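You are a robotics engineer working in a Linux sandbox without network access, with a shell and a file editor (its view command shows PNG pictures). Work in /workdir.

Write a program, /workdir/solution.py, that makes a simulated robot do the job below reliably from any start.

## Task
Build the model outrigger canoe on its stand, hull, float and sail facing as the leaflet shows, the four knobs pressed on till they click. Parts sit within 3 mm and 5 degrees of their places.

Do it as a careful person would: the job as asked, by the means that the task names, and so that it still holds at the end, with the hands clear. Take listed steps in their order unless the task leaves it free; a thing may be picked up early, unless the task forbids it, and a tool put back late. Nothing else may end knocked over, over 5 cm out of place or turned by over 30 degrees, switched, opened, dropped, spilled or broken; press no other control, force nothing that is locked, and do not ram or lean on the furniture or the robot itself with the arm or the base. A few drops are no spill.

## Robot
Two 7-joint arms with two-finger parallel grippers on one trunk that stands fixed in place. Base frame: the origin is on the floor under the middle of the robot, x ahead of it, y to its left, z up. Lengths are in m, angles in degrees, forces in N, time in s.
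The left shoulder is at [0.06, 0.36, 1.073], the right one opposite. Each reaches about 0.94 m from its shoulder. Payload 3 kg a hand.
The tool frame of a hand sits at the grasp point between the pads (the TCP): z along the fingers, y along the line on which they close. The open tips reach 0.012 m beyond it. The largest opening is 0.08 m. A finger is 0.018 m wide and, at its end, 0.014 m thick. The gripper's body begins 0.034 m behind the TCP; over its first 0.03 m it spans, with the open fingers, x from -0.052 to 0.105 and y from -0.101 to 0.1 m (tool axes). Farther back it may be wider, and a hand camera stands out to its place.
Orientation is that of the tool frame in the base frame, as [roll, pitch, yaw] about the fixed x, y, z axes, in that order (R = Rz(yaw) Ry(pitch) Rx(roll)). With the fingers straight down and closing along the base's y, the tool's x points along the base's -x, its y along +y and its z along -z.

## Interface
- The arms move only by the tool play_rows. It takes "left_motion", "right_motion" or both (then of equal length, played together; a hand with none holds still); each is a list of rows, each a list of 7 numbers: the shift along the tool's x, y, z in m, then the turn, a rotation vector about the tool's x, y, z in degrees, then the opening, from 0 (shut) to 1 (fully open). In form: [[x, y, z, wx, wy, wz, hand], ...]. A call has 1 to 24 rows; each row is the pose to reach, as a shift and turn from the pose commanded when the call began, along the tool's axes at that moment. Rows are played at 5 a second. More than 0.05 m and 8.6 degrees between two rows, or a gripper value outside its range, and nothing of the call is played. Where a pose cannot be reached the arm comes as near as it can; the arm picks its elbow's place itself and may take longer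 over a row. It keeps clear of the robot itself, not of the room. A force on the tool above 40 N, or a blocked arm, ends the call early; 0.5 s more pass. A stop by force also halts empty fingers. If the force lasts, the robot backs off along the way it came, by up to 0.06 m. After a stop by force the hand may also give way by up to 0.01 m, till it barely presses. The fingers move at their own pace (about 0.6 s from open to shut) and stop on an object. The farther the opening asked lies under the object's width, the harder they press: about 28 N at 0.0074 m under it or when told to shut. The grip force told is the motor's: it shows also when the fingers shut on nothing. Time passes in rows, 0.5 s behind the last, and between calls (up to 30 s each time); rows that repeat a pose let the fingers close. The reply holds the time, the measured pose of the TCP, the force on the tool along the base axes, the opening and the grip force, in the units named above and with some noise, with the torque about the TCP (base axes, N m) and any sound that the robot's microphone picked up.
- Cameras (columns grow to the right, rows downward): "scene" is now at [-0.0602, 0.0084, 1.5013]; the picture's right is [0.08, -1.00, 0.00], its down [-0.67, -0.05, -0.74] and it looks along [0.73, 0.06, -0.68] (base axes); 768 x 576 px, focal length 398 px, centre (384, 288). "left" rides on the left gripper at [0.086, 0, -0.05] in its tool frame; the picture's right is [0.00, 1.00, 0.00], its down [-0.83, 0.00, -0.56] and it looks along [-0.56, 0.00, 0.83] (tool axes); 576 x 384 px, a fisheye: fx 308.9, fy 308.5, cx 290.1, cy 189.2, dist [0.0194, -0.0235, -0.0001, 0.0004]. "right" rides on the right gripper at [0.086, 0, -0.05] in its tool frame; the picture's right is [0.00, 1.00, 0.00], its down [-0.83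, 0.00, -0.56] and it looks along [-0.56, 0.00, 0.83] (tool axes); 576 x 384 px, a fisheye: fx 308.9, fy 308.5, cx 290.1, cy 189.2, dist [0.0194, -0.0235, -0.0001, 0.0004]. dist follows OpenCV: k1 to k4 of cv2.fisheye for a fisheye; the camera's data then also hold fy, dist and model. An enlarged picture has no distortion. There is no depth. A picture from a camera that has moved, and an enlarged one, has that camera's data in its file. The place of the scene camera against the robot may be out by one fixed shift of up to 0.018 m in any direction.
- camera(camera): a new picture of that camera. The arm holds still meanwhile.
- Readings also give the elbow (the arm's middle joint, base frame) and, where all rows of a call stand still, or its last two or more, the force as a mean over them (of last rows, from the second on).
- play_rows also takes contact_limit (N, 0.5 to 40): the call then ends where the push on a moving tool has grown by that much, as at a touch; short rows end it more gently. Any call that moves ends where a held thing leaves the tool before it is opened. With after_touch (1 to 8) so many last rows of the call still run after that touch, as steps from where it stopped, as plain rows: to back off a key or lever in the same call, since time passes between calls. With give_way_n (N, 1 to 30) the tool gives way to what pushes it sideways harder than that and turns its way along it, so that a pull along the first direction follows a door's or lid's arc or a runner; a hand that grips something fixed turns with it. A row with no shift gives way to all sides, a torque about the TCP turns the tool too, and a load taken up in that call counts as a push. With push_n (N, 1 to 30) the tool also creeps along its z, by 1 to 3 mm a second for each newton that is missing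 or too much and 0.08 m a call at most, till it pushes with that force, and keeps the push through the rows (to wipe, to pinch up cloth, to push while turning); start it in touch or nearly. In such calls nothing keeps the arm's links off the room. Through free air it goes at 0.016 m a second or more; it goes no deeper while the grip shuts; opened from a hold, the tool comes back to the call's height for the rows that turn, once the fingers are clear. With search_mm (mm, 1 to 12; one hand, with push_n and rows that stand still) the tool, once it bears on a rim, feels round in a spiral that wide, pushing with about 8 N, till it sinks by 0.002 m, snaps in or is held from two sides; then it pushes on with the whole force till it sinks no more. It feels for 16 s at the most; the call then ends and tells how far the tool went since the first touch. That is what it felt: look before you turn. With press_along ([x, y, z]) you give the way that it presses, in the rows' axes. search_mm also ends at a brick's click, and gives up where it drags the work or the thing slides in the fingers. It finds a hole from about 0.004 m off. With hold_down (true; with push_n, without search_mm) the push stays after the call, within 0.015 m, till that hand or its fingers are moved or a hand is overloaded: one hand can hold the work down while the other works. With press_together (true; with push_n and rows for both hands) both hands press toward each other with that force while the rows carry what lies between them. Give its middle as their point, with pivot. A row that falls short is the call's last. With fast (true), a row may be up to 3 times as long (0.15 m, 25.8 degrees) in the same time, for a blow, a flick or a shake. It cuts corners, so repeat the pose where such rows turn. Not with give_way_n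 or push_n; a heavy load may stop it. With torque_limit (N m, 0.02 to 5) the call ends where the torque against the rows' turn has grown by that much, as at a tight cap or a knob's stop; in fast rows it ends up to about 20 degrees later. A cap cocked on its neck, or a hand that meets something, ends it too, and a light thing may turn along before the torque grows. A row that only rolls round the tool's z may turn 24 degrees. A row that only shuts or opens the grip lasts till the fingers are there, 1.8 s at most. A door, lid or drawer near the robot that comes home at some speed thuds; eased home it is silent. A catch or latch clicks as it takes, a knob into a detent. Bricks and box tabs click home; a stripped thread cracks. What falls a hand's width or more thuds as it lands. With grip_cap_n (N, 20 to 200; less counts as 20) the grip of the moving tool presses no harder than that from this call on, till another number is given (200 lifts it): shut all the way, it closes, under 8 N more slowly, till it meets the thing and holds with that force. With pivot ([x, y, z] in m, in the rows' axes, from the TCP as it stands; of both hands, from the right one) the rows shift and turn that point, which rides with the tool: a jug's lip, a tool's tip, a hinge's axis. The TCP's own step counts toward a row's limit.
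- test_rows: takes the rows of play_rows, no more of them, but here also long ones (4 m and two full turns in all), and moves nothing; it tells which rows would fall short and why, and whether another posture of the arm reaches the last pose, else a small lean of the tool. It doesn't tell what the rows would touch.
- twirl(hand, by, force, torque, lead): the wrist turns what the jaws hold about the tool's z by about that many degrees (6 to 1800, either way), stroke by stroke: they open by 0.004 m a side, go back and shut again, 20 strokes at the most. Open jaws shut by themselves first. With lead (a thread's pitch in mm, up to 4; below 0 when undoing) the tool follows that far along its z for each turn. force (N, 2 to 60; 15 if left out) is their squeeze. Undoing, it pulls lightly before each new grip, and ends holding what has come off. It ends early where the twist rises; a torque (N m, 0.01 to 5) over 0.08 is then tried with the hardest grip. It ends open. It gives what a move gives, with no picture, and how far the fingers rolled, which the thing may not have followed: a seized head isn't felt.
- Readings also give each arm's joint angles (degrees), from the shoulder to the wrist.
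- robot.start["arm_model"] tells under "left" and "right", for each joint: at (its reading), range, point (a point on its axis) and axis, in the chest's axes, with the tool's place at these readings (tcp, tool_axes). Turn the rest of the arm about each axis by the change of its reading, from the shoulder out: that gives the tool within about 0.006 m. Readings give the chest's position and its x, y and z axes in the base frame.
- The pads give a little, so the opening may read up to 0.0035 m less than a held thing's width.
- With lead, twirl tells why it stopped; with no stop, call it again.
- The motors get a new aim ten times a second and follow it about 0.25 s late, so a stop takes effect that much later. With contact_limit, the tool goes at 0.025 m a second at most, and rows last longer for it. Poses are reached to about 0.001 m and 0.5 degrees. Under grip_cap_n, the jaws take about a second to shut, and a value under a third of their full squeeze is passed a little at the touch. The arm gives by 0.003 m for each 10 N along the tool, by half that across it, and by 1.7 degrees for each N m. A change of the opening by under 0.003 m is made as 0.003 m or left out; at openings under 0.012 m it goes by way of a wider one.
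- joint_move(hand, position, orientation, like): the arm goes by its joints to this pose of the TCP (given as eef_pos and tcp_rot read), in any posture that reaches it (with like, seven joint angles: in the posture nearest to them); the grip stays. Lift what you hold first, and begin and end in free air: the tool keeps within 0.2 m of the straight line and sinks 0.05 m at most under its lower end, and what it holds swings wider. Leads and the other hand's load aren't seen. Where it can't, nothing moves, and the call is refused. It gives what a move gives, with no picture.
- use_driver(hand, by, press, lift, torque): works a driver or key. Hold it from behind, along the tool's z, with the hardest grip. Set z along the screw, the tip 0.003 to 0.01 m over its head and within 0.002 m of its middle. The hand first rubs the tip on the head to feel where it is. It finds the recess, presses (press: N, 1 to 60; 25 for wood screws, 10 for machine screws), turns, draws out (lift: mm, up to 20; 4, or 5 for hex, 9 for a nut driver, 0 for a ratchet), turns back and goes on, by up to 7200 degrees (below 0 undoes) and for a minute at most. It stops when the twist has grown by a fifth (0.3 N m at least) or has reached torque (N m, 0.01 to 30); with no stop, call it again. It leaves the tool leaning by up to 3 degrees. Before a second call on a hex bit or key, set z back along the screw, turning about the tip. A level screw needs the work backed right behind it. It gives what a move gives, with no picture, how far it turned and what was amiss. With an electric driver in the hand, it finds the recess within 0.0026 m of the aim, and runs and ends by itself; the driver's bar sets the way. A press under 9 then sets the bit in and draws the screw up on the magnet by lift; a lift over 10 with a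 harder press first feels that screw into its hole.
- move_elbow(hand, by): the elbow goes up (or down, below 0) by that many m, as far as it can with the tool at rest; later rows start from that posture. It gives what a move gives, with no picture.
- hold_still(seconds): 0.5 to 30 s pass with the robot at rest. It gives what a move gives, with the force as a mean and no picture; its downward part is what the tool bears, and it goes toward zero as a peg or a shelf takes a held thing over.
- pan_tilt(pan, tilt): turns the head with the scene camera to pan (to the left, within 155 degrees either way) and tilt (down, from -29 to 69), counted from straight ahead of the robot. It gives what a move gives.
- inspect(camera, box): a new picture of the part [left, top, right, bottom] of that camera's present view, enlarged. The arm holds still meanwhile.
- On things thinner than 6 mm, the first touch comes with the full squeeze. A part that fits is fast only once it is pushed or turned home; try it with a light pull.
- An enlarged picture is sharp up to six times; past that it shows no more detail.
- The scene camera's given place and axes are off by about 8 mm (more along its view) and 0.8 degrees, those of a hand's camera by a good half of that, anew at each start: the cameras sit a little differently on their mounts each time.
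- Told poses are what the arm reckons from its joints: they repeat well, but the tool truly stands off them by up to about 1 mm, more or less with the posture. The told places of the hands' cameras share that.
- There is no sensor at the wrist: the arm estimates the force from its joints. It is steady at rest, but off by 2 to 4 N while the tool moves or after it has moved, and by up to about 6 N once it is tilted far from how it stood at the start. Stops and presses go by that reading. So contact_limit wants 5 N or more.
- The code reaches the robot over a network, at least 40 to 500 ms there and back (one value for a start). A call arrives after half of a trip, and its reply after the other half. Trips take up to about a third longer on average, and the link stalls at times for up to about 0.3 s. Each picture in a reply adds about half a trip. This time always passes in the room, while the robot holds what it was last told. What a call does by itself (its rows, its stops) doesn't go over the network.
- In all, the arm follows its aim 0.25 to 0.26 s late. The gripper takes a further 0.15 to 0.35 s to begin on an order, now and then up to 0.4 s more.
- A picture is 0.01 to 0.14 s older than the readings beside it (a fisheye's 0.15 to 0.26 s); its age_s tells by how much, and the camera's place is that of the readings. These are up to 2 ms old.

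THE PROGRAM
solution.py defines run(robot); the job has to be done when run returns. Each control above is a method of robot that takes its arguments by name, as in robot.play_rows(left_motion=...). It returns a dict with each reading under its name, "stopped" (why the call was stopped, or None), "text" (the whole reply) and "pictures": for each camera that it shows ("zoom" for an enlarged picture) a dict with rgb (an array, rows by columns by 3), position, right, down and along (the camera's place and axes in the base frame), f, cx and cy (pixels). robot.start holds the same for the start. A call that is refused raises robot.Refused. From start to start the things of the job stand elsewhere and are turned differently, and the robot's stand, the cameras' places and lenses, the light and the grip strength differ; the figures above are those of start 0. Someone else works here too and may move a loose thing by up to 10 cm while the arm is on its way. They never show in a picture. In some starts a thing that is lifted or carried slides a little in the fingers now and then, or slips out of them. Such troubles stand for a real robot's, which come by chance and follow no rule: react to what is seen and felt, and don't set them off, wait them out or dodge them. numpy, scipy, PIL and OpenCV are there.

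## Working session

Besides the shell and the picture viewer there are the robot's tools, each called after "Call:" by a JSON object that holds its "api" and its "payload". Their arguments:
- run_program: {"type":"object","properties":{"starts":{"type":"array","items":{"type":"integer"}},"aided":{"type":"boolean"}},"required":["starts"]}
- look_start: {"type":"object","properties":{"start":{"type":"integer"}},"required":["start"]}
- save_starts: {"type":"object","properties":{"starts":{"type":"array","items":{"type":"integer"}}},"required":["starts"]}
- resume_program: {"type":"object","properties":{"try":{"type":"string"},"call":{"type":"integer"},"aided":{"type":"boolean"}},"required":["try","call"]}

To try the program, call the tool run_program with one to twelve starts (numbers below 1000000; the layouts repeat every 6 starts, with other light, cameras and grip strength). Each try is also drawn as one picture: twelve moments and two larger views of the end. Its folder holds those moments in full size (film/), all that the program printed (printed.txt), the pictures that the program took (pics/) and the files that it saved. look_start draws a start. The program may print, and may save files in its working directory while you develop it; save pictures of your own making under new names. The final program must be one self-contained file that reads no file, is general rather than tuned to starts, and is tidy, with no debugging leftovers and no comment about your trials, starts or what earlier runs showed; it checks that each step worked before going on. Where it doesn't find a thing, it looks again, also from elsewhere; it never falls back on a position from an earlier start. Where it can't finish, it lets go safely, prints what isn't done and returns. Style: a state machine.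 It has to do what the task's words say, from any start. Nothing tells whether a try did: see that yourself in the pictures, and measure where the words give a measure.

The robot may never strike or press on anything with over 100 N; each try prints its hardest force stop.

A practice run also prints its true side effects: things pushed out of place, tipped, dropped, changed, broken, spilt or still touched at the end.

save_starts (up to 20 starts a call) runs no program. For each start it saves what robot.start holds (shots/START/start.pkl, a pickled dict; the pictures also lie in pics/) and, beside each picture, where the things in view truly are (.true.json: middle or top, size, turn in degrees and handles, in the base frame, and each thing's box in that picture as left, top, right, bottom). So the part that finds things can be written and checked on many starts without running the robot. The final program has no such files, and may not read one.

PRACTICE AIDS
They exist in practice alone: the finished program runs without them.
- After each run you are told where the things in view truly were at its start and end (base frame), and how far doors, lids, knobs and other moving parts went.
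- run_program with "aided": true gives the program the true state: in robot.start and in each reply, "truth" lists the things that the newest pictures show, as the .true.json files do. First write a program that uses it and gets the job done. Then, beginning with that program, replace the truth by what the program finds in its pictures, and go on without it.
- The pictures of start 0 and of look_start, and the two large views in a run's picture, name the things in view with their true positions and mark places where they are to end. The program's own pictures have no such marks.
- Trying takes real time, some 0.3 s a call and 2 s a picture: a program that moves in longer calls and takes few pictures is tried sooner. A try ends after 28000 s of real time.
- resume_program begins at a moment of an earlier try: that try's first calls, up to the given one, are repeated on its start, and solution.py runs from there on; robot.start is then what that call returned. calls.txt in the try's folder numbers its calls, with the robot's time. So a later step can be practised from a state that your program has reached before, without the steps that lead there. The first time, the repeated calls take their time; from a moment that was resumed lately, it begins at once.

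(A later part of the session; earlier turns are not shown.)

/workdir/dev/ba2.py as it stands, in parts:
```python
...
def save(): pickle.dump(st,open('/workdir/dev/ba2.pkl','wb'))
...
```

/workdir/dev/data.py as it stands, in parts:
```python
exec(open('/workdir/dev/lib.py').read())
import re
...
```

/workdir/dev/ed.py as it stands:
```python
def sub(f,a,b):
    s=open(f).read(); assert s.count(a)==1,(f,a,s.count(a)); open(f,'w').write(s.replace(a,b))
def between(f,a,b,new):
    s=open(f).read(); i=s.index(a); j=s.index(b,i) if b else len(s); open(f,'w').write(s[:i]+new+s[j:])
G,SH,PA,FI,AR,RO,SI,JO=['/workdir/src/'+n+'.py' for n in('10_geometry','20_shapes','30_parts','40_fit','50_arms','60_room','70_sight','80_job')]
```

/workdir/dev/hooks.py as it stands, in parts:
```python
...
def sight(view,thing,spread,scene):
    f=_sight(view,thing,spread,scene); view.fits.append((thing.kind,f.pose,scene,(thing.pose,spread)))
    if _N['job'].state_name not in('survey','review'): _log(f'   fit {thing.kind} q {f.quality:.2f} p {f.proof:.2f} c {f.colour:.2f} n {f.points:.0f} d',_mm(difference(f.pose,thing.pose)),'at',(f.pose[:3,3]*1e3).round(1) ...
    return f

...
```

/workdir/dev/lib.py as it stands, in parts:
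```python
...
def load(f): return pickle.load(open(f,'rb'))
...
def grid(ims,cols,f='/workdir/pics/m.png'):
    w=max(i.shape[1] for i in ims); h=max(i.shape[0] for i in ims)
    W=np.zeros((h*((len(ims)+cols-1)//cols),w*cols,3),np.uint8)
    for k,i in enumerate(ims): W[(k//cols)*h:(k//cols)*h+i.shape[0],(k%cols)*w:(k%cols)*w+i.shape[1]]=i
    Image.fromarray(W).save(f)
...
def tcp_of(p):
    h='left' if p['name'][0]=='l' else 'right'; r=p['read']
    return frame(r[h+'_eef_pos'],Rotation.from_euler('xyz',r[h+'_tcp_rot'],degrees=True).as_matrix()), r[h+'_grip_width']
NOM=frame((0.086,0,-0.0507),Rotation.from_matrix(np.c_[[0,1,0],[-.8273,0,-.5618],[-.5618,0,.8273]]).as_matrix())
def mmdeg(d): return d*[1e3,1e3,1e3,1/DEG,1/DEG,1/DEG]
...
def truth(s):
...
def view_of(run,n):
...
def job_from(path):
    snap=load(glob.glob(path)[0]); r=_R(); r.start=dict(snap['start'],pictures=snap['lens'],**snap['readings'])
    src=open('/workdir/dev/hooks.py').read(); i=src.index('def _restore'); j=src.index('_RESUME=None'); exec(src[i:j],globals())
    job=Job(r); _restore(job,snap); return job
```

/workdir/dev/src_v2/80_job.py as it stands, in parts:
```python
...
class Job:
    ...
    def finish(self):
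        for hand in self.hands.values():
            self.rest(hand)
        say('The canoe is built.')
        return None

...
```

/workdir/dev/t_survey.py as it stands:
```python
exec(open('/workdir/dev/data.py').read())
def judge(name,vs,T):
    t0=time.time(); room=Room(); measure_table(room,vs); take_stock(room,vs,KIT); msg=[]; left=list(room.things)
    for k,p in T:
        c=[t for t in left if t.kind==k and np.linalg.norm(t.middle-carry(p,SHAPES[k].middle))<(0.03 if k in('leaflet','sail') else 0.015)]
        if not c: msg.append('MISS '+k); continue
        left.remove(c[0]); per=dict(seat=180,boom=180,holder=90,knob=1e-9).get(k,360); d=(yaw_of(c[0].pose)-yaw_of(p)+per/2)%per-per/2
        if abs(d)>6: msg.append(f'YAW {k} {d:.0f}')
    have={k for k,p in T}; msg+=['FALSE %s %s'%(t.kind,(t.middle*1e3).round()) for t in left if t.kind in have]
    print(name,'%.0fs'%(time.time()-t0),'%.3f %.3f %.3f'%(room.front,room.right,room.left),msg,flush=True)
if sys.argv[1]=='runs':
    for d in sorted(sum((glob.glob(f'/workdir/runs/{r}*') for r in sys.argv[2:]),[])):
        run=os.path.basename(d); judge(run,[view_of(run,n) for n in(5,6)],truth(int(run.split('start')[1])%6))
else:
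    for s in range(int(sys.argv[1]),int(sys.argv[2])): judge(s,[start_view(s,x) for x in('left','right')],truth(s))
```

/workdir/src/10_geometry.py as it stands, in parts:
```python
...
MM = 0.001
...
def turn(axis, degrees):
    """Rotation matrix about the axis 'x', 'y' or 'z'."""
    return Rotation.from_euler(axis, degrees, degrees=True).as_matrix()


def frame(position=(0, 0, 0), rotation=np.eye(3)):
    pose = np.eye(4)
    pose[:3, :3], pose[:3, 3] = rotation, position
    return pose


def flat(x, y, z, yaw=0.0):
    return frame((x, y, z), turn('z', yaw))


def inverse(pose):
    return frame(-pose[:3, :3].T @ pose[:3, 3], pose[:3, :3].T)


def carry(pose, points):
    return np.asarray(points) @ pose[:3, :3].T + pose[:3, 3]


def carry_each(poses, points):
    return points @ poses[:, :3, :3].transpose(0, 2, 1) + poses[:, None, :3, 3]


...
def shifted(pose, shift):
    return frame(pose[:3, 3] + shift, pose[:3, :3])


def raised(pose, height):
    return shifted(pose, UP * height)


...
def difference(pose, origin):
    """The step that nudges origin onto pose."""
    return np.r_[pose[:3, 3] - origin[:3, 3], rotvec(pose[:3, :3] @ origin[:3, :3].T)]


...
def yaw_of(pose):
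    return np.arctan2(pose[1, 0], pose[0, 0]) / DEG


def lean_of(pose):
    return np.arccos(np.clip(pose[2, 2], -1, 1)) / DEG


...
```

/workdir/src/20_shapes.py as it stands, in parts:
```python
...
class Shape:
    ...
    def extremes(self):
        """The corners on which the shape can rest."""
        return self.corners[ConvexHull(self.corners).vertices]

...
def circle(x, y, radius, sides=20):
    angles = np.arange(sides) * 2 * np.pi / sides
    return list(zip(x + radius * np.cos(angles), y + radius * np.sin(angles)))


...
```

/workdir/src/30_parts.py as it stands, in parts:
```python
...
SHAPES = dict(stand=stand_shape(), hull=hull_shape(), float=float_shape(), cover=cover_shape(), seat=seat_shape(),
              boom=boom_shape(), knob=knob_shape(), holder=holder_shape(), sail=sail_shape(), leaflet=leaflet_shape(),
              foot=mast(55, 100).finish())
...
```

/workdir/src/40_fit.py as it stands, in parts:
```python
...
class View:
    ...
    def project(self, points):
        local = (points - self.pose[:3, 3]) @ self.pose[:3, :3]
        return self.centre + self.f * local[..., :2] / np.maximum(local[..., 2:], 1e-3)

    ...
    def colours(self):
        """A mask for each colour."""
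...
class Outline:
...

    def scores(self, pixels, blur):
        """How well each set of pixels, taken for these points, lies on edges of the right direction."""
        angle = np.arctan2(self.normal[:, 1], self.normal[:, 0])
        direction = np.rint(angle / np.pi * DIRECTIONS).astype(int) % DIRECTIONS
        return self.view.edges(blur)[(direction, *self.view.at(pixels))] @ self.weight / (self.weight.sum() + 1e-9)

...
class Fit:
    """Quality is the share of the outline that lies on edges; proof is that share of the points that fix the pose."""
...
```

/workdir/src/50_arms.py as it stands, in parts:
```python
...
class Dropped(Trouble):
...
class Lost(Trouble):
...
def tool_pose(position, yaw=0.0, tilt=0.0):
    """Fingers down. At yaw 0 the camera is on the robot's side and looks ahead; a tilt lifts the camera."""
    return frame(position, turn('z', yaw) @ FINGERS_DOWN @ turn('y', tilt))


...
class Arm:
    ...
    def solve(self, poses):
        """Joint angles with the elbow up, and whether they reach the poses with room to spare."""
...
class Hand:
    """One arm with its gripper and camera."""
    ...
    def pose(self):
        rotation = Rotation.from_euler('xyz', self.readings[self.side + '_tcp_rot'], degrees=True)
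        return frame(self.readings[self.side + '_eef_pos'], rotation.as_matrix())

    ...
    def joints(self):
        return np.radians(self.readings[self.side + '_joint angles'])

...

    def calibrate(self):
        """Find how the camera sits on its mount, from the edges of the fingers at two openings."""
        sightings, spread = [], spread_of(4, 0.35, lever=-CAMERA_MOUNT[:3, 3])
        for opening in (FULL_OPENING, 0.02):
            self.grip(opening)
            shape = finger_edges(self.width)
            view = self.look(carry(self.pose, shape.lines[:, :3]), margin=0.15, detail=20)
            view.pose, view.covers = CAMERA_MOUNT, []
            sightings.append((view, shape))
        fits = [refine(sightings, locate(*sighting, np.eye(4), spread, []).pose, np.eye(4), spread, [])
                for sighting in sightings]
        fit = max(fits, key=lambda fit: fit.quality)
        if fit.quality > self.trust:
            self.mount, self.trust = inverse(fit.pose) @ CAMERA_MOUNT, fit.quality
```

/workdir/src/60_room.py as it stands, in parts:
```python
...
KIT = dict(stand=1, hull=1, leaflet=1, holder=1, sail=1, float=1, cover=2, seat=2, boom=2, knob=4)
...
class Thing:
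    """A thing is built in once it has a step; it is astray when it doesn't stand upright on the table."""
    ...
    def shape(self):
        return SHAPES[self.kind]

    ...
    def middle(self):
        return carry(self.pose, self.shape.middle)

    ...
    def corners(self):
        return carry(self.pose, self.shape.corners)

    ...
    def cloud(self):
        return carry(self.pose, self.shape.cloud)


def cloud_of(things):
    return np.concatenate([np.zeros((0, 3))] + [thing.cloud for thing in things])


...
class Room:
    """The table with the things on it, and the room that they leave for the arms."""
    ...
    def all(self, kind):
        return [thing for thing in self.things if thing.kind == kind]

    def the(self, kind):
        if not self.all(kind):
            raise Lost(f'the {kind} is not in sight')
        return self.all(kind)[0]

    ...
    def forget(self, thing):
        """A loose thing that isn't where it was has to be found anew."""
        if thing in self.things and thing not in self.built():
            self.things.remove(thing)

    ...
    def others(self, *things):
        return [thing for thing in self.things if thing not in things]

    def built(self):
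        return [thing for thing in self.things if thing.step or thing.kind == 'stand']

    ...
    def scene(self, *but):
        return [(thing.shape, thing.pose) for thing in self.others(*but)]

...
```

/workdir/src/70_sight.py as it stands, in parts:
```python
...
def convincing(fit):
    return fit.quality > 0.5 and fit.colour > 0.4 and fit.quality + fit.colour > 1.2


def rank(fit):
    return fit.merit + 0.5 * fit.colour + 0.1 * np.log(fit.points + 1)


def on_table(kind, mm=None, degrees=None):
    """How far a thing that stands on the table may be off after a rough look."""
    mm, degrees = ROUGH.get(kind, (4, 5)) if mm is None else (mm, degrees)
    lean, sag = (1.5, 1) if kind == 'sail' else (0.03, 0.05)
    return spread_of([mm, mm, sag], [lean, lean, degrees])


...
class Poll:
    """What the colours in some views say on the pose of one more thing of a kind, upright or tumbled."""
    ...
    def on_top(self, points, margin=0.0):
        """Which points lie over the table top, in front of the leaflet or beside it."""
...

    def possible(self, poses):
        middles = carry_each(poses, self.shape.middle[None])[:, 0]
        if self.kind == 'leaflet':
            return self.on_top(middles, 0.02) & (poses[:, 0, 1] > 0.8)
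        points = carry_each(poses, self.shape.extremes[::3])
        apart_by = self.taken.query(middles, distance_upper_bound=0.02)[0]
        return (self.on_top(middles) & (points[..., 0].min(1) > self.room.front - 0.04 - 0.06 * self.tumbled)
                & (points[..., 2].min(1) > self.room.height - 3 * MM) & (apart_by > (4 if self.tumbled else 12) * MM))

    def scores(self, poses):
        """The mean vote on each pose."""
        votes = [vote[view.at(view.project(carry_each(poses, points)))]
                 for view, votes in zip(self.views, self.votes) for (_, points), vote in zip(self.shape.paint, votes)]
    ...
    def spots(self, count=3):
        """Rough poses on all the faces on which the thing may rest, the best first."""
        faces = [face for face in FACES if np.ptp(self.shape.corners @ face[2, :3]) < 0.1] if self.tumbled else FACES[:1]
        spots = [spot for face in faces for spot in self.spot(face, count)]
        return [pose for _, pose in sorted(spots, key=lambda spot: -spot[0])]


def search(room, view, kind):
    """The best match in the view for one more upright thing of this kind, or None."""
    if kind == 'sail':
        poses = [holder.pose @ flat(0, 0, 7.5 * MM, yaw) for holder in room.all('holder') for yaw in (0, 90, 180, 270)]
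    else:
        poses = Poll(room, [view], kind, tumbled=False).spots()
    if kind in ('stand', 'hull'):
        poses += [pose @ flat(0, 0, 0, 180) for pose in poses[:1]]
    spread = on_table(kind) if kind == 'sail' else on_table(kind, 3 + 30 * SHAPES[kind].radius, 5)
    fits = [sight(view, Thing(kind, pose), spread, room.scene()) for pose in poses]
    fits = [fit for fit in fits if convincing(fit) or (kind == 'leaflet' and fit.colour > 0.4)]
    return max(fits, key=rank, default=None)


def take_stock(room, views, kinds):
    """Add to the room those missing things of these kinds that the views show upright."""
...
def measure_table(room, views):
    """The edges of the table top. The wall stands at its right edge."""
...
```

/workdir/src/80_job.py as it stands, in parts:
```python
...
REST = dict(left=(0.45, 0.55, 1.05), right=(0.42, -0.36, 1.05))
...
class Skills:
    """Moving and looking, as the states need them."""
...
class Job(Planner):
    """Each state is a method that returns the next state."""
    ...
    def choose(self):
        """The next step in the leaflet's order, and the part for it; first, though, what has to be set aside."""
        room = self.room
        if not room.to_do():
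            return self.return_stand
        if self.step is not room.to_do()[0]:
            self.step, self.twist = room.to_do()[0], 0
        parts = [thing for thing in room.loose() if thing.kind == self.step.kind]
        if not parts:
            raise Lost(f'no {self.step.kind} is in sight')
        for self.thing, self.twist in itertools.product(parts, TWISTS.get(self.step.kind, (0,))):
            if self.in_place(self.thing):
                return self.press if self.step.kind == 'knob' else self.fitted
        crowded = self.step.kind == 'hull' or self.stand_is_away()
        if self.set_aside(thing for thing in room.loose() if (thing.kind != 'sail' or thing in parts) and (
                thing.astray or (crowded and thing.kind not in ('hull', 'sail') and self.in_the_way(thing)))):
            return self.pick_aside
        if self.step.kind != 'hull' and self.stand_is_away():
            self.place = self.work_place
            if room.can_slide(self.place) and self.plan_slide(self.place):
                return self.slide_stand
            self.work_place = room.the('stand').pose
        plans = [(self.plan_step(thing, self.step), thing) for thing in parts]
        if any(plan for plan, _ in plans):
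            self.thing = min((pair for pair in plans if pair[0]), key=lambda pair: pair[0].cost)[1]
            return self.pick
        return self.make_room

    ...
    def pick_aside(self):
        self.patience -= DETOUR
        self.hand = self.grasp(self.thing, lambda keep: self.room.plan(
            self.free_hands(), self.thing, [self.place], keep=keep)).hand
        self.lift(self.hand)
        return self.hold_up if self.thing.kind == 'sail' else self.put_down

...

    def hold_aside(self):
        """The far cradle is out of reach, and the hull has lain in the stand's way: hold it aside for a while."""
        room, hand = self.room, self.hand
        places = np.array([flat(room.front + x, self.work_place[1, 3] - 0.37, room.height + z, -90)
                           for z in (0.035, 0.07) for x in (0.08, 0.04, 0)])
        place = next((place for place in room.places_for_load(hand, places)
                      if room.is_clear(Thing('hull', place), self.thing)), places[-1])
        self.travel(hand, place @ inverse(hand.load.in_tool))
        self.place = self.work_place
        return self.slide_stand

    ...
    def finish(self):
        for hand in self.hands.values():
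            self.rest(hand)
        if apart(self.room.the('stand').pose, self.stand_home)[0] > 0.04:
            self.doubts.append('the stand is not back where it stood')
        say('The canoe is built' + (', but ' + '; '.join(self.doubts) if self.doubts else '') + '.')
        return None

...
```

```bash
cd /workdir; cat > /tmp/a.py <<'E'
exec(open('/workdir/dev/data.py').read())
ims=[]
for run in ('029_start14','032_start18','032_start20'):
    vs=[view_of(run,n) for n in(5,6)]; room=Room(); measure_table(room,vs)
    T=[p for k,p in truth(int(run.split('start')[1])%6) if k=='stand'][0]
    for v in vs:
        poses=Poll(room,[v],'stand',False).spots(); poses+=[poses[0]@flat(0,0,0,180),T,T@flat(0,0,0,180)]
        for p in poses:
            f=sight(v,Thing('stand',p),on_table('stand',7.5,5),[]); print(run,mmdeg(difference(p,T))[[0,1,5]].round(),mmdeg(difference(f.pose,T))[[0,1,5]].round(),'q %.2f p %.2f c %.2f rank %.2f'%(f.quality,f.proof,f.colour,rank(f)))
        print()
        im=v.rgb.copy(); c=v.project(T[:3,3]).astype(int); im[v.colours['grey']]//=np.uint8(1); ims.append(cv2.resize(im[max(0,c[1]-70):c[1]+70,max(0,c[0]-110):c[0]+110],None,fx=3,fy=3,interpolation=cv2.INTER_CUBIC))
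grid(ims,2)
vs=[view_of('035_start29',n) for n in(5,6)]; room=Room(); measure_table(room,vs); take_stock(room,vs,KIT)
h=room.the('holder'); print(h.pose[:3,3],yaw_of(h.pose))
for v in vs:
    for yaw in(0,90,180,270):
        f=sight(v,Thing('sail',h.pose@flat(0,0,.0075,yaw)),on_table('sail'),room.scene()); print(yaw,'q %.2f p %.2f c %.2f n %.0f'%(f.quality,f.proof,f.colour,f.points))
E
python3 /tmp/a.py
```

```text
029_start14 [269. -61.  93.] [257. -64.  90.] q 0.36 p 0.39 c 0.93 rank 1.56
029_start14 [   3.   -4. -179.] [ -3.   0. 179.] q 0.53 p 0.53 c 0.96 rank 1.82
029_start14 [283. -52. -39.] [272. -50. -40.] q 0.38 p 0.39 c 0.92 rank 1.58
029_start14 [269. -61. -87.] [261. -65. -96.] q 0.43 p 0.50 c 0.92 rank 1.62
029_start14 [0. 0. 0.] [-2.  1. -1.] q 0.66 p 0.69 c 0.95 rank 1.96
029_start14 [  0.   0. 180.] [ -4.   0. 179.] q 0.53 p 0.52 c 0.97 rank 1.83

029_start14 [252.   7.  80.] [254.  -0.  81.] q 0.39 p 0.39 c 0.96 rank 1.61
029_start14 [  3.  -3. 180.] [ -4.  -2. 179.] q 0.53 p 0.54 c 0.95 rank 1.82
029_start14 [270.  79. 123.] [282.  85. 125.] q 0.35 p 0.31 c 0.94 rank 1.51
029_start14 [ 252.    7. -100.] [261. -10. -93.] q 0.42 p 0.41 c 0.84 rank 1.50
029_start14 [0. 0. 0.] [-3. -2. -1.] q 0.65 p 0.64 c 0.96 rank 1.94
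029_start14 [  0.   0. 180.] [ -6.  -2. 179.] q 0.53 p 0.55 c 0.95 rank 1.83

032_start18 [293. -55. -30.] [283. -59. -29.] q 0.38 p 0.38 c 0.90 rank 1.57
032_start18 [296. -15. 157.] [304. -17. 149.] q 0.41 p 0.38 c 0.95 rank 1.62
032_start18 [  2.   1. 179.] [  -3.   -1. -180.] q 0.59 p 0.61 c 0.97 rank 1.90
032_start18 [293. -55. 150.] [289. -41. 147.] q 0.41 p 0.39 c 0.95 rank 1.62
032_start18 [0. 0. 0.] [-1. -0.  1.] q 0.63 p 0.63 c 0.97 rank 1.93
032_start18 [  0.   0. 180.] [  -3.   -1. -180.] q 0.59 p 0.60 c 0.97 rank 1.90

032_start18 [287.  57. 173.] [272.  49. 169.] q 0.37 p 0.30 c 0.96 rank 1.57
032_start18 [267.  -5. 105.] [264. -12. 104.] q 0.37 p 0.38 c 0.95 rank 1.57
032_start18 [285.  78. 131.] [295.  90. 131.] q 0.30 p 0.27 c 0.90 rank 1.44
032_start18 [287.  57.  -7.] [280.  57.  -7.] q 0.35 p 0.29 c 0.93 rank 1.54
032_start18 [0. 0. 0.] [ 0. -0.  1.] q 0.61 p 0.61 c 0.96 rank 1.91
032_start18 [  0.   0. 180.] [  -2.    0. -180.] q 0.52 p 0.52 c 0.96 rank 1.82

032_start20 [284. -39. 155.] [300. -41. 152.] q 0.39 p 0.39 c 0.94 rank 1.60
032_start20 [272. -10.  83.] [265. -15.  84.] q 0.36 p 0.38 c 0.98 rank 1.59
032_start20 [ 282. -101. -136.] [ 287. -110. -134.] q 0.43 p 0.42 c 0.92 rank 1.60
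032_start20 [284. -39. -25.] [291. -36. -32.] q 0.35 p 0.33 c 0.92 rank 1.54
032_start20 [0. 0. 0.] [-0. -0. -2.] q 0.62 p 0.62 c 0.96 rank 1.92
032_start20 [  0.   0. 180.] [ -3.  -2. 178.] q 0.51 p 0.49 c 0.97 rank 1.81

032_start20 [259.  61. 136.] [273.  74. 146.] q 0.43 p 0.39 c 0.95 rank 1.59
032_start20 [253.  13.  81.] [258.   8.  82.] q 0.43 p 0.44 c 0.95 rank 1.64
032_start20 [277.  79. 122.] [288.  91. 126.] q 0.42 p 0.39 c 0.96 rank 1.59
032_start20 [259.  61. -44.] [263.  66. -43.] q 0.37 p 0.34 c 0.86 rank 1.50
032_start20 [0. 0. 0.] [-0.  0. -0.] q 0.64 p 0.65 c 0.98 rank 1.95
032_start20 [  0.   0. 180.] [ -3.   1. 179.] q 0.53 p 0.54 c 0.96 rank 1.83

[ 0.798 -0.285  0.74 ] -174.818936643517
0 q 0.00 p 0.00 c 0.00 n 0
90 q 0.00 p 0.00 c 0.00 n 0
180 q 0.00 p 0.00 c 0.00 n 0
270 q 0.00 p 0.00 c 0.00 n 0
0 q 0.86 p 0.84 c 0.31 n 78
90 q 0.54 p 0.52 c -0.33 n 95
180 q 0.38 p 0.37 c -0.46 n 95
270 q 0.52 p 0.49 c -0.48 n 115
```

View /workdir/pics/m.png

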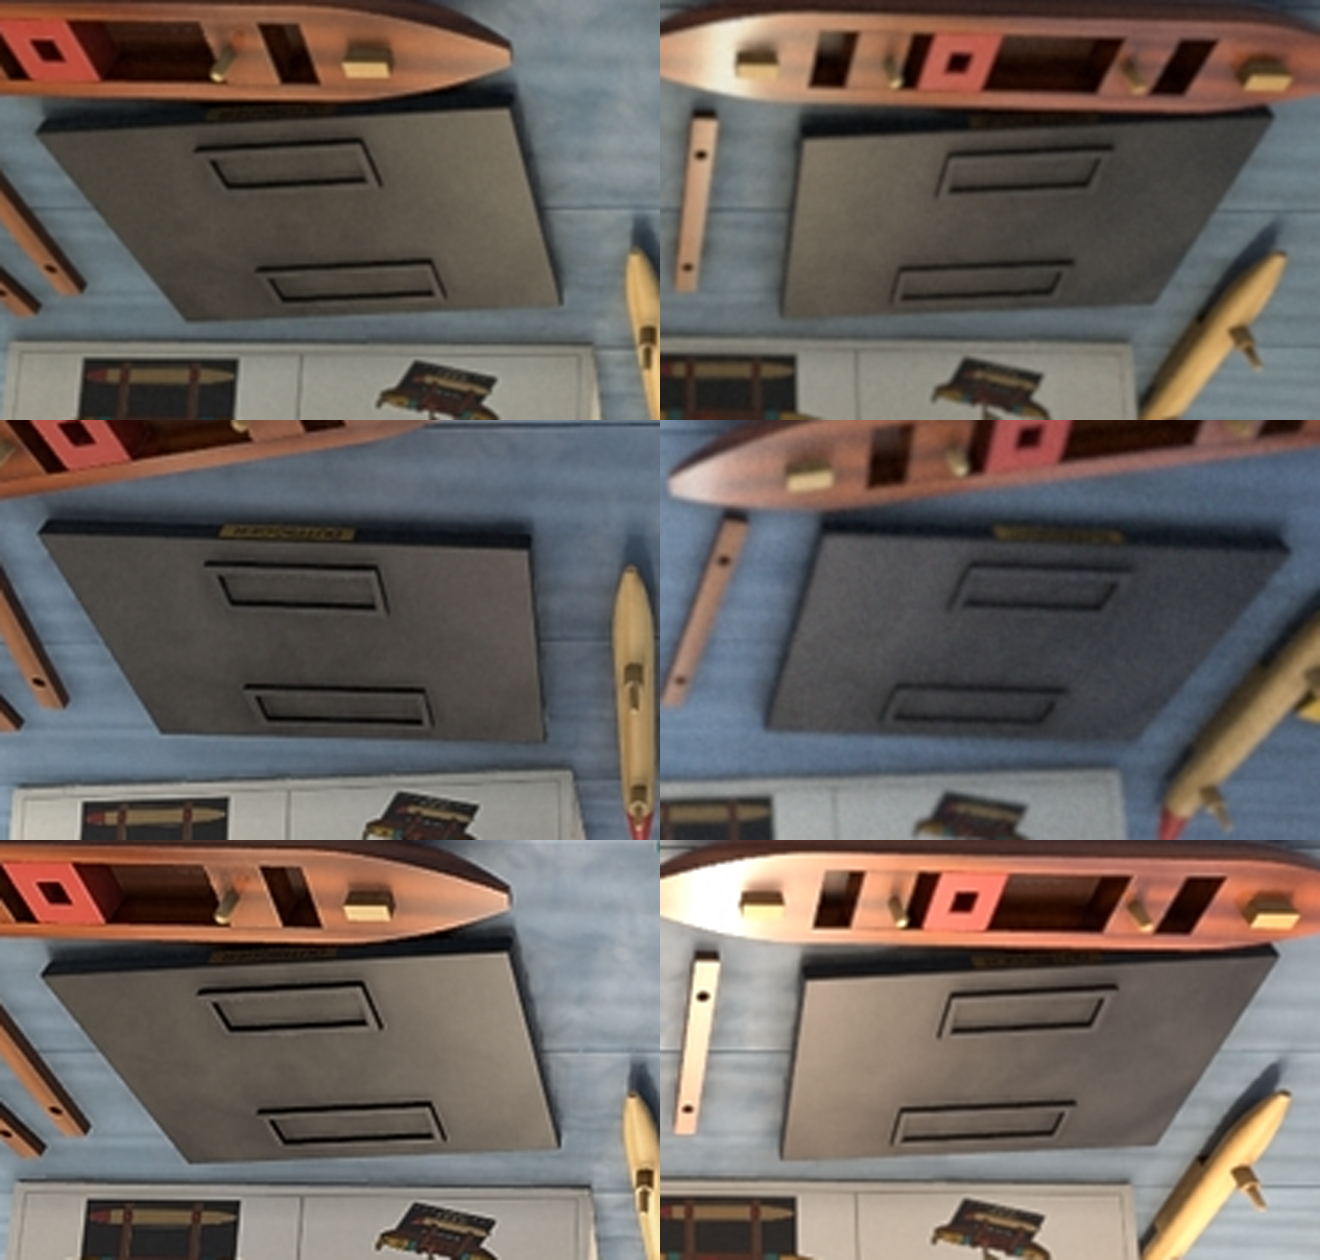

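```bash
cd /workdir; cat > /tmp/e.py <<'E'
exec(open('/workdir/dev/ed.py').read())
sub(SI,"    return fit.quality > 0.5 and fit.colour > 0.4 and fit.quality + fit.colour > 1.2","    return fit.quality > 0.5 and fit.colour > 0.15 and fit.quality + fit.colour / 2 > 0.9")
between(SI,"    def possible(self, poses):","    def scores(",'''    def possible(self, poses):
        """Which poses lie on the table and clear of known things. The leaflet and the stand face the robot."""
        room, middles = self.room, carry_each(poses, self.shape.middle[None])[:, 0]
        facing = (poses[:, 0, 1] > 0.6) | (self.kind not in ('leaflet', 'stand'))
        if self.kind == 'leaflet':
            return facing & self.on_top(middles, 0.02)
        x, _, z = carry_each(poses, self.shape.extremes[::1 + len(self.shape.extremes) // 24]).T
        clear = self.taken.query(middles, distance_upper_bound=0.02)[0] > (4 if self.tumbled else 12) * MM
        return (facing & clear & self.on_top(middles) & (x.max(0) < 1.12)
                & (x.min(0) > room.front - 0.04 - 0.06 * self.tumbled) & (z.min(0) > room.height - 3 * MM))

''')
sub(SI,"""    if kind in ('stand', 'hull'):
        poses += [pose @ flat(0, 0, 0, 180) for pose in poses[:1]]""","""    if kind == 'hull':
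        poses += [pose @ flat(0, 0, 0, 180) for pose in poses]""")
E
python3 /tmp/e.py; cat > dev/sim.py <<'E'
"""sim.py first last [v] [drop=kind]: planning-only runs on real (0-5) and jittered (>=100) layouts; >=1000 with a moved thing"""
exec(open('/workdir/dev/lib.py').read())
snap=load('/workdir/runs/023_start0/s0214_pick.pkl')
RANGES=dict(stand=[(812,88,-90,22,18,13)],hull=[(648,57,-90,32,32,11)],holder=[(808,-250,180,35,40,30)],float=[(865,272,0,90,10,6)],
 cover=[(850,350,180,85,15,35),(810,455,0,90,18,40)],seat=[(660,335,-90,65,45,35),(740,385,-90,90,60,40)],boom=[(815,-92,0,60,28,12),(820,-155,0,45,18,10)],
 knob=[(640,-200,0,65,60,180),(660,-220,0,65,70,180),(690,-140,0,80,85,180),(730,-220,0,80,80,180)])
def layout(s):
    if s<100 or s>=1000:
        L=[Thing(k,p) for k,p in truth(1002+s%6)]
        sail=[t for t in L if t.kind=='sail'][0]
        if not any(t.kind=='holder' for t in L):
            sail.pose=flat(0.861-0.059*.99,-0.255+0.009,0.7475,171); L.append(Thing('holder',raised(sail.pose,-0.0075)))
        if not any(t.kind=='leaflet' for t in L): L.append(Thing('leaflet',flat(1.045,0.025,0.74,-90)))
        return L
    r=np.random.default_rng(s)
    L=[Thing('leaflet',flat(1.045,0.025,0.74,-90))]
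    for k,rs in RANGES.items():
        for x,y,a,dx,dy,da in rs:
            for n in range(300):
                u=r.uniform(-1,1,3); p=flat((x+u[0]*dx)*MM,(y+u[1]*dy)*MM,0.74,a+u[2]*da)@frame(-SHAPES[k].middle*[1,1,0])
                new=[Thing(k,p)]+([Thing('sail',raised(p,0.0075))] if k=='holder' else [])
                if cKDTree(cloud_of([t for t in L if t.kind!='sail'])[:,:2]).query(new[0].cloud[:,:2])[0].min()>(0.018 if k not in('stand',) else 0.002): break
            else: return layout(100+(s*7+1)%900)
            L+=new
    return L
def com(shape):
    v=np.array([ConvexHull(b[0]).volume for b in shape.blocks]); return v@np.array([b[0].mean(0) for b in shape.blocks])/v.sum()
def settle(shape,R):
    c=com(shape); E=shape.extremes-c; r=np.random.default_rng(0); h=lambda Rs:-(Rs[:,2]@E.T).min(1)
    for size in [0.03]*120+[0.01]*30+[0.002]*30:
        Rs=Rotation.from_rotvec(r.normal(size=(60,3))*[size,size,0]).as_matrix()@R; Rs[0]=R; R=Rs[h(Rs).argmin()]
    return R
def fall(t,R,spread):
    """rest the thing on the table or the stand's plate near its xy"""
    R=settle(t.shape,R); others=J.room.others(t) if t in J.room.things else J.room.things; stand=J.room.the('stand')
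    tree=cKDTree(cloud_of([o for o in J.world if o is not t and o.kind!='stand'])); m=t.middle.copy(); st=cKDTree(stand.cloud)
    for n in range(3000):
        p=frame(rotation=R); p[:3,3]=m-R@t.shape.middle+np.r_[RNG.normal(size=2)*(spread+n*1e-4),0]
        loc=carry(inverse(stand.pose),carry(p,com(t.shape))); on=np.all(np.abs(loc[:2])<[0.125,0.075])
        p[2,3]+=0.74+0.016*on-carry(p,t.shape.extremes)[:,2].min(); c=Thing(t.kind,p).cloud
        if c[:,0].min()>0.53 and tree.query(c)[0].min()>0.002 and (on or st.query(c)[0].min()>0.002): break
    t.pose=p
    if t.kind=='boom' and p[2,2]<0: t.pose=p@frame(2*t.shape.middle,turn('x',180))
    t.astray=bool(lean_of(t.pose)>3 or on or t.kind=='sail')
    if not t.astray: t.pose=flat(*t.pose[:2,3],0.74,yaw_of(t.pose))
    J.trace.append(f'<{t.kind} lean {lean_of(t.pose):.0f}{" ON" if on else ""} {(t.middle[:2]*1e3).round()}>')
class Robot:
    class Refused(Exception): pass
    def __init__(s): s.start=dict(snap['start'],pictures=snap['lens'],**snap['readings'])
def setpose(h,p):
    h.readings[h.side+'_eef_pos']=p[:3,3]; h.readings[h.side+'_tcp_rot']=Rotation.from_matrix(p[:3,:3]).as_euler('xyz',degrees=True)
    if h.load: h.load.thing.pose=p@h.load.in_tool
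def play(self,poses,**o):
    if not self.arm.solve(np.array(poses))[1].all(): J.notes.append('IK!'+J.state)
    if self.load and J.drop_in is not None and J.state in('bring','put_down','hold_aside') and self.load.thing.kind==J.drop:
        J.drop_in-=len(poses)
        if J.drop_in<=0:
            setpose(self,poses[J.drop_in-1]); J.drop_in=None; self.readings[self.side+'_grip_width']=0; t=self.load.thing
            R=Rotation.random(random_state=RNG).as_matrix() if t.shape.radius<0.07 else t.pose[:3,:3]@turn('x',RNG.choice([-90,90]))
            fall(t,R,0.015); raise Dropped(t.kind+' dropped')
    setpose(self,poses[-1]); w=self.opening
    if w==0 and getattr(J,'closing',None) and len(poses)==2 and np.allclose(*poses): w=J.closing-0.001; J.closing=None
    elif w==0 and self.load: w=self.load.width
    self.readings[self.side+'_grip_width']=w; self.readings[self.side+'_joint angles']=np.zeros(7)
    return dict(stopped=None,text='snap')
Hand.play=play; Hand.look=lambda *a,**k:type('V',(),dict(tint_at=lambda s,p:0))(); Hand.calibrate=lambda s:setattr(s,'trust',1)
def find(s,v,t,sp):
    if t.kind==J.move and s.state=='pick':
        J.move=None
        for n in range(300):
            a=RNG.uniform(0,6.28); d=RNG.uniform(0.03,0.1); p=shifted(t.pose,(d*np.cos(a),d*np.sin(a),0)); c=Thing(t.kind,p).cloud
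            pts=cloud_of([o for o in J.world if o is not t]); pts=pts[pts[:,2]<c[:,2].max()+0.003]
            if c[:,0].min()>0.54 and cKDTree(pts[:,:2]).query(c[:,:2])[0].min()>0.008:
                t.pose=p; s.room.forget(t); J.trace.append(f'<moved {t.kind} {(t.middle[:2]*1e3).round()}>'); raise Lost('moved')
    return Fit(t.pose)
Skills.find=find; Skills.find_load=Job.look_at_joint=lambda *a,**k:None
_ci=Skills.close_in
def ci(s,t,p):
    s.closing=p.width; w=t.pose@p.grip; s.trace.append(f'[{p.hand.side[0]} {np.degrees(np.arcsin(w[2,0])):.0f}/{np.degrees(np.arcsin(w[2,1])):.0f}]'); return _ci(s,t,p)
Skills.close_in=ci
_sd=Skills.set_down
def sd(s,hand,places):
    t=hand.load.thing; _sd(s,hand,places)
    if t.astray or lean_of(t.pose)>1:
        s.trace.append(f'(let go lean {lean_of(t.pose):.0f} fall {t.corners[:,2].min()*1e3-740:.0f})'); fall(t,t.pose[:3,:3],0.001)
Skills.set_down=sd
def measure_table(room,views): room.front,room.right,room.left=0.525,-0.535,0.69
def take_stock(room,views,kinds): room.things+=[t for t in J.world if t not in room.things and t.kind in kinds and not t.astray]
def confirm(*a): pass
def leads(room,views,kind): return [t.middle for t in J.world if t not in room.things and t.kind==kind]
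def recognise(room,views,kind):
    if len(views)<3: J.notes.append(f'{len(views)} views')
    return next(t for t in J.world if t not in room.things and t.kind==kind)
def say(*w): J.notes.append(' '.join(map(str,w)))
_src=[n for n,f in vars(Job).items() if callable(f)]
def _wrap(n):
    f=getattr(Job,n)
    def w(s):
        s.state=n
        if n in('pick','pick_aside','slide_stand','recover','hold_up'): s.trace.append(n.replace('pick','p')+':'+(s.thing.kind if s.thing and n[0]=='p' else ''))
        if n=='recover': s.patience-=8
        return f(s)
    setattr(Job,n,w)
for n in _src[_src.index('calibrate'):]:
    if n!='set_aside': _wrap(n)
def plot(L,f='/workdir/pics/m.png'):
    im=np.full((500,1100,3),255,np.uint8)
    for t in L:
        for p in t.cloud: cv2.circle(im,(int((0.55-p[1])*1000),int((1.0-p[0])*1000)),1,(int(min(255,(p[2]-.74)*2500)),100,0 if not t.step else 255),-1)
    Image.fromarray(im).save(f)
if __name__=='__main__':
  opt=dict(a.split('=') for a in sys.argv[3:] if '=' in a); V='v' in sys.argv
  for s in range(int(sys.argv[1]),int(sys.argv[2])+1):
    RNG=np.random.default_rng(s); J=Job(Robot()); J.world=layout(s); J.notes=[]; J.trace=['']; t0=time.time()
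    pick=lambda k:(opt[k].split(',')[s%len(opt[k].split(','))] if k in opt else None)
    J.drop,J.move=pick('drop'),pick('move'); J.drop_in=int(RNG.integers(1,30*KIT[J.drop])) if J.drop else None
    for side,h in J.hands.items(): setpose(h,tool_pose(REST[side]))
    J.run(); ok=any(n.startswith('The canoe is built') for n in J.notes)
    tr=J.trace if V else [t for i,t in enumerate(J.trace) if t.startswith(('p_a','slide','hold','<','(')) or J.trace[i-1].startswith('p_a')]
    print(s,'OK' if ok else 'FAIL',round(time.time()-t0),[n[:70] for n in dict.fromkeys(J.notes) if n!='The canoe is built.' and 'dropped' not in n and 'moved' not in n],' '.join(tr),flush=True)
    if not ok and V: plot(J.world)
E
export OMP_NUM_THREADS=1 OPENBLAS_NUM_THREADS=1; (python3 dev/t_survey.py runs 029 032 035 > /tmp/s1.txt 2>&1 &) ; python3 dev/sim.py 0 5 2>&1 | tail -22; grep -v '\[\]' /tmp/s1.txt
```

```text
0 OK 45 ['IK!bring'] slide_stand:
1 OK 58 [] slide_stand:
2 OK 59 [] p_aside:float [l 8/0] p_aside:knob [r 16/0] slide_stand:
3 OK 63 ['IK!bring'] slide_stand:
4 OK 49 ['IK!bring'] slide_stand:
5 OK 45 ['IK!bring'] slide_stand:
```

```bash
cd /workdir; ls src dev runs | head -120; wc -l src/*; cat /tmp/s1.txt | tail -30
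```

```text
dev:
ba.py
ba2.pkl
ba2.py
ba_state.pkl
base.py
build.py
col.pkl
colours.pkl
data.py
ed.py
explore_common.py
fingerba.pkl
fingerba.py
fingercal.pkl
fingercal.py
hooks.py
kin.py
l.sh
lib.py
mont.py
old_fit.py
old_shapes.py
oldlib.py
pmodels.py
rect.py
show.py
sim.py
src_v1
src_v2
t_load.py
t_survey.py
x.py
x_motion.py
x_motion2.py
x_motion3.py

runs:
002_start1
003_start0
004_start0
005_start0
006_start0
007_start0
008_start0
008_start1
008_start10
008_start11
008_start2
008_start3
008_start4
008_start5
008_start6
008_start7
008_start8
008_start9
009_start0
010_start0
011_start0
012_start0
013_start0
014_start0
015_start0
016_start0
017_start0
018_start0
019_start0
020_start0
021_start0
022_start0
023_start0
024_start0
025_start0
026_start0
027_start0
028_start0
029_start12
029_start13
029_start14
029_start15
029_start16
029_start17
030_start0
031_start15
032_start18
032_start19
032_start20
032_start21
032_start22
032_start23
035_start24
035_start25
035_start26
035_start27
035_start28
035_start29

src:
10_geometry.py
20_shapes.py
30_parts.py
40_fit.py
50_arms.py
60_room.py
70_sight.py
80_job.py
    93 src/10_geometry.py
   144 src/20_shapes.py
   159 src/30_parts.py
   279 src/40_fit.py
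   240 src/50_arms.py
   404 src/60_room.py
   224 src/70_sight.py
   626 src/80_job.py
  2169 total
029_start12 9s 0.525 -0.538 0.699 []
029_start13 9s 0.525 -0.538 0.697 []
029_start14 9s 0.523 -0.539 0.695 []
029_start15 10s 0.525 -0.538 0.696 []
029_start16 10s 0.523 -0.536 0.695 []
029_start17 9s 0.526 -0.539 0.695 []
032_start18 9s 0.526 -0.538 0.695 []
032_start19 9s 0.526 -0.538 0.695 []
032_start20 9s 0.525 -0.538 0.695 []
032_start21 10s 0.524 -0.538 0.694 []
032_start22 11s 0.525 -0.538 0.694 []
032_start23 9s 0.526 -0.539 0.696 []
035_start24 9s 0.526 -0.535 0.694 []
035_start25 9s 0.525 -0.538 0.693 []
035_start26 9s 0.524 -0.539 0.698 []
035_start27 10s 0.524 -0.540 0.694 []
035_start28 10s 0.523 -0.539 0.695 []
035_start29 10s 0.524 -0.540 0.695 []
```

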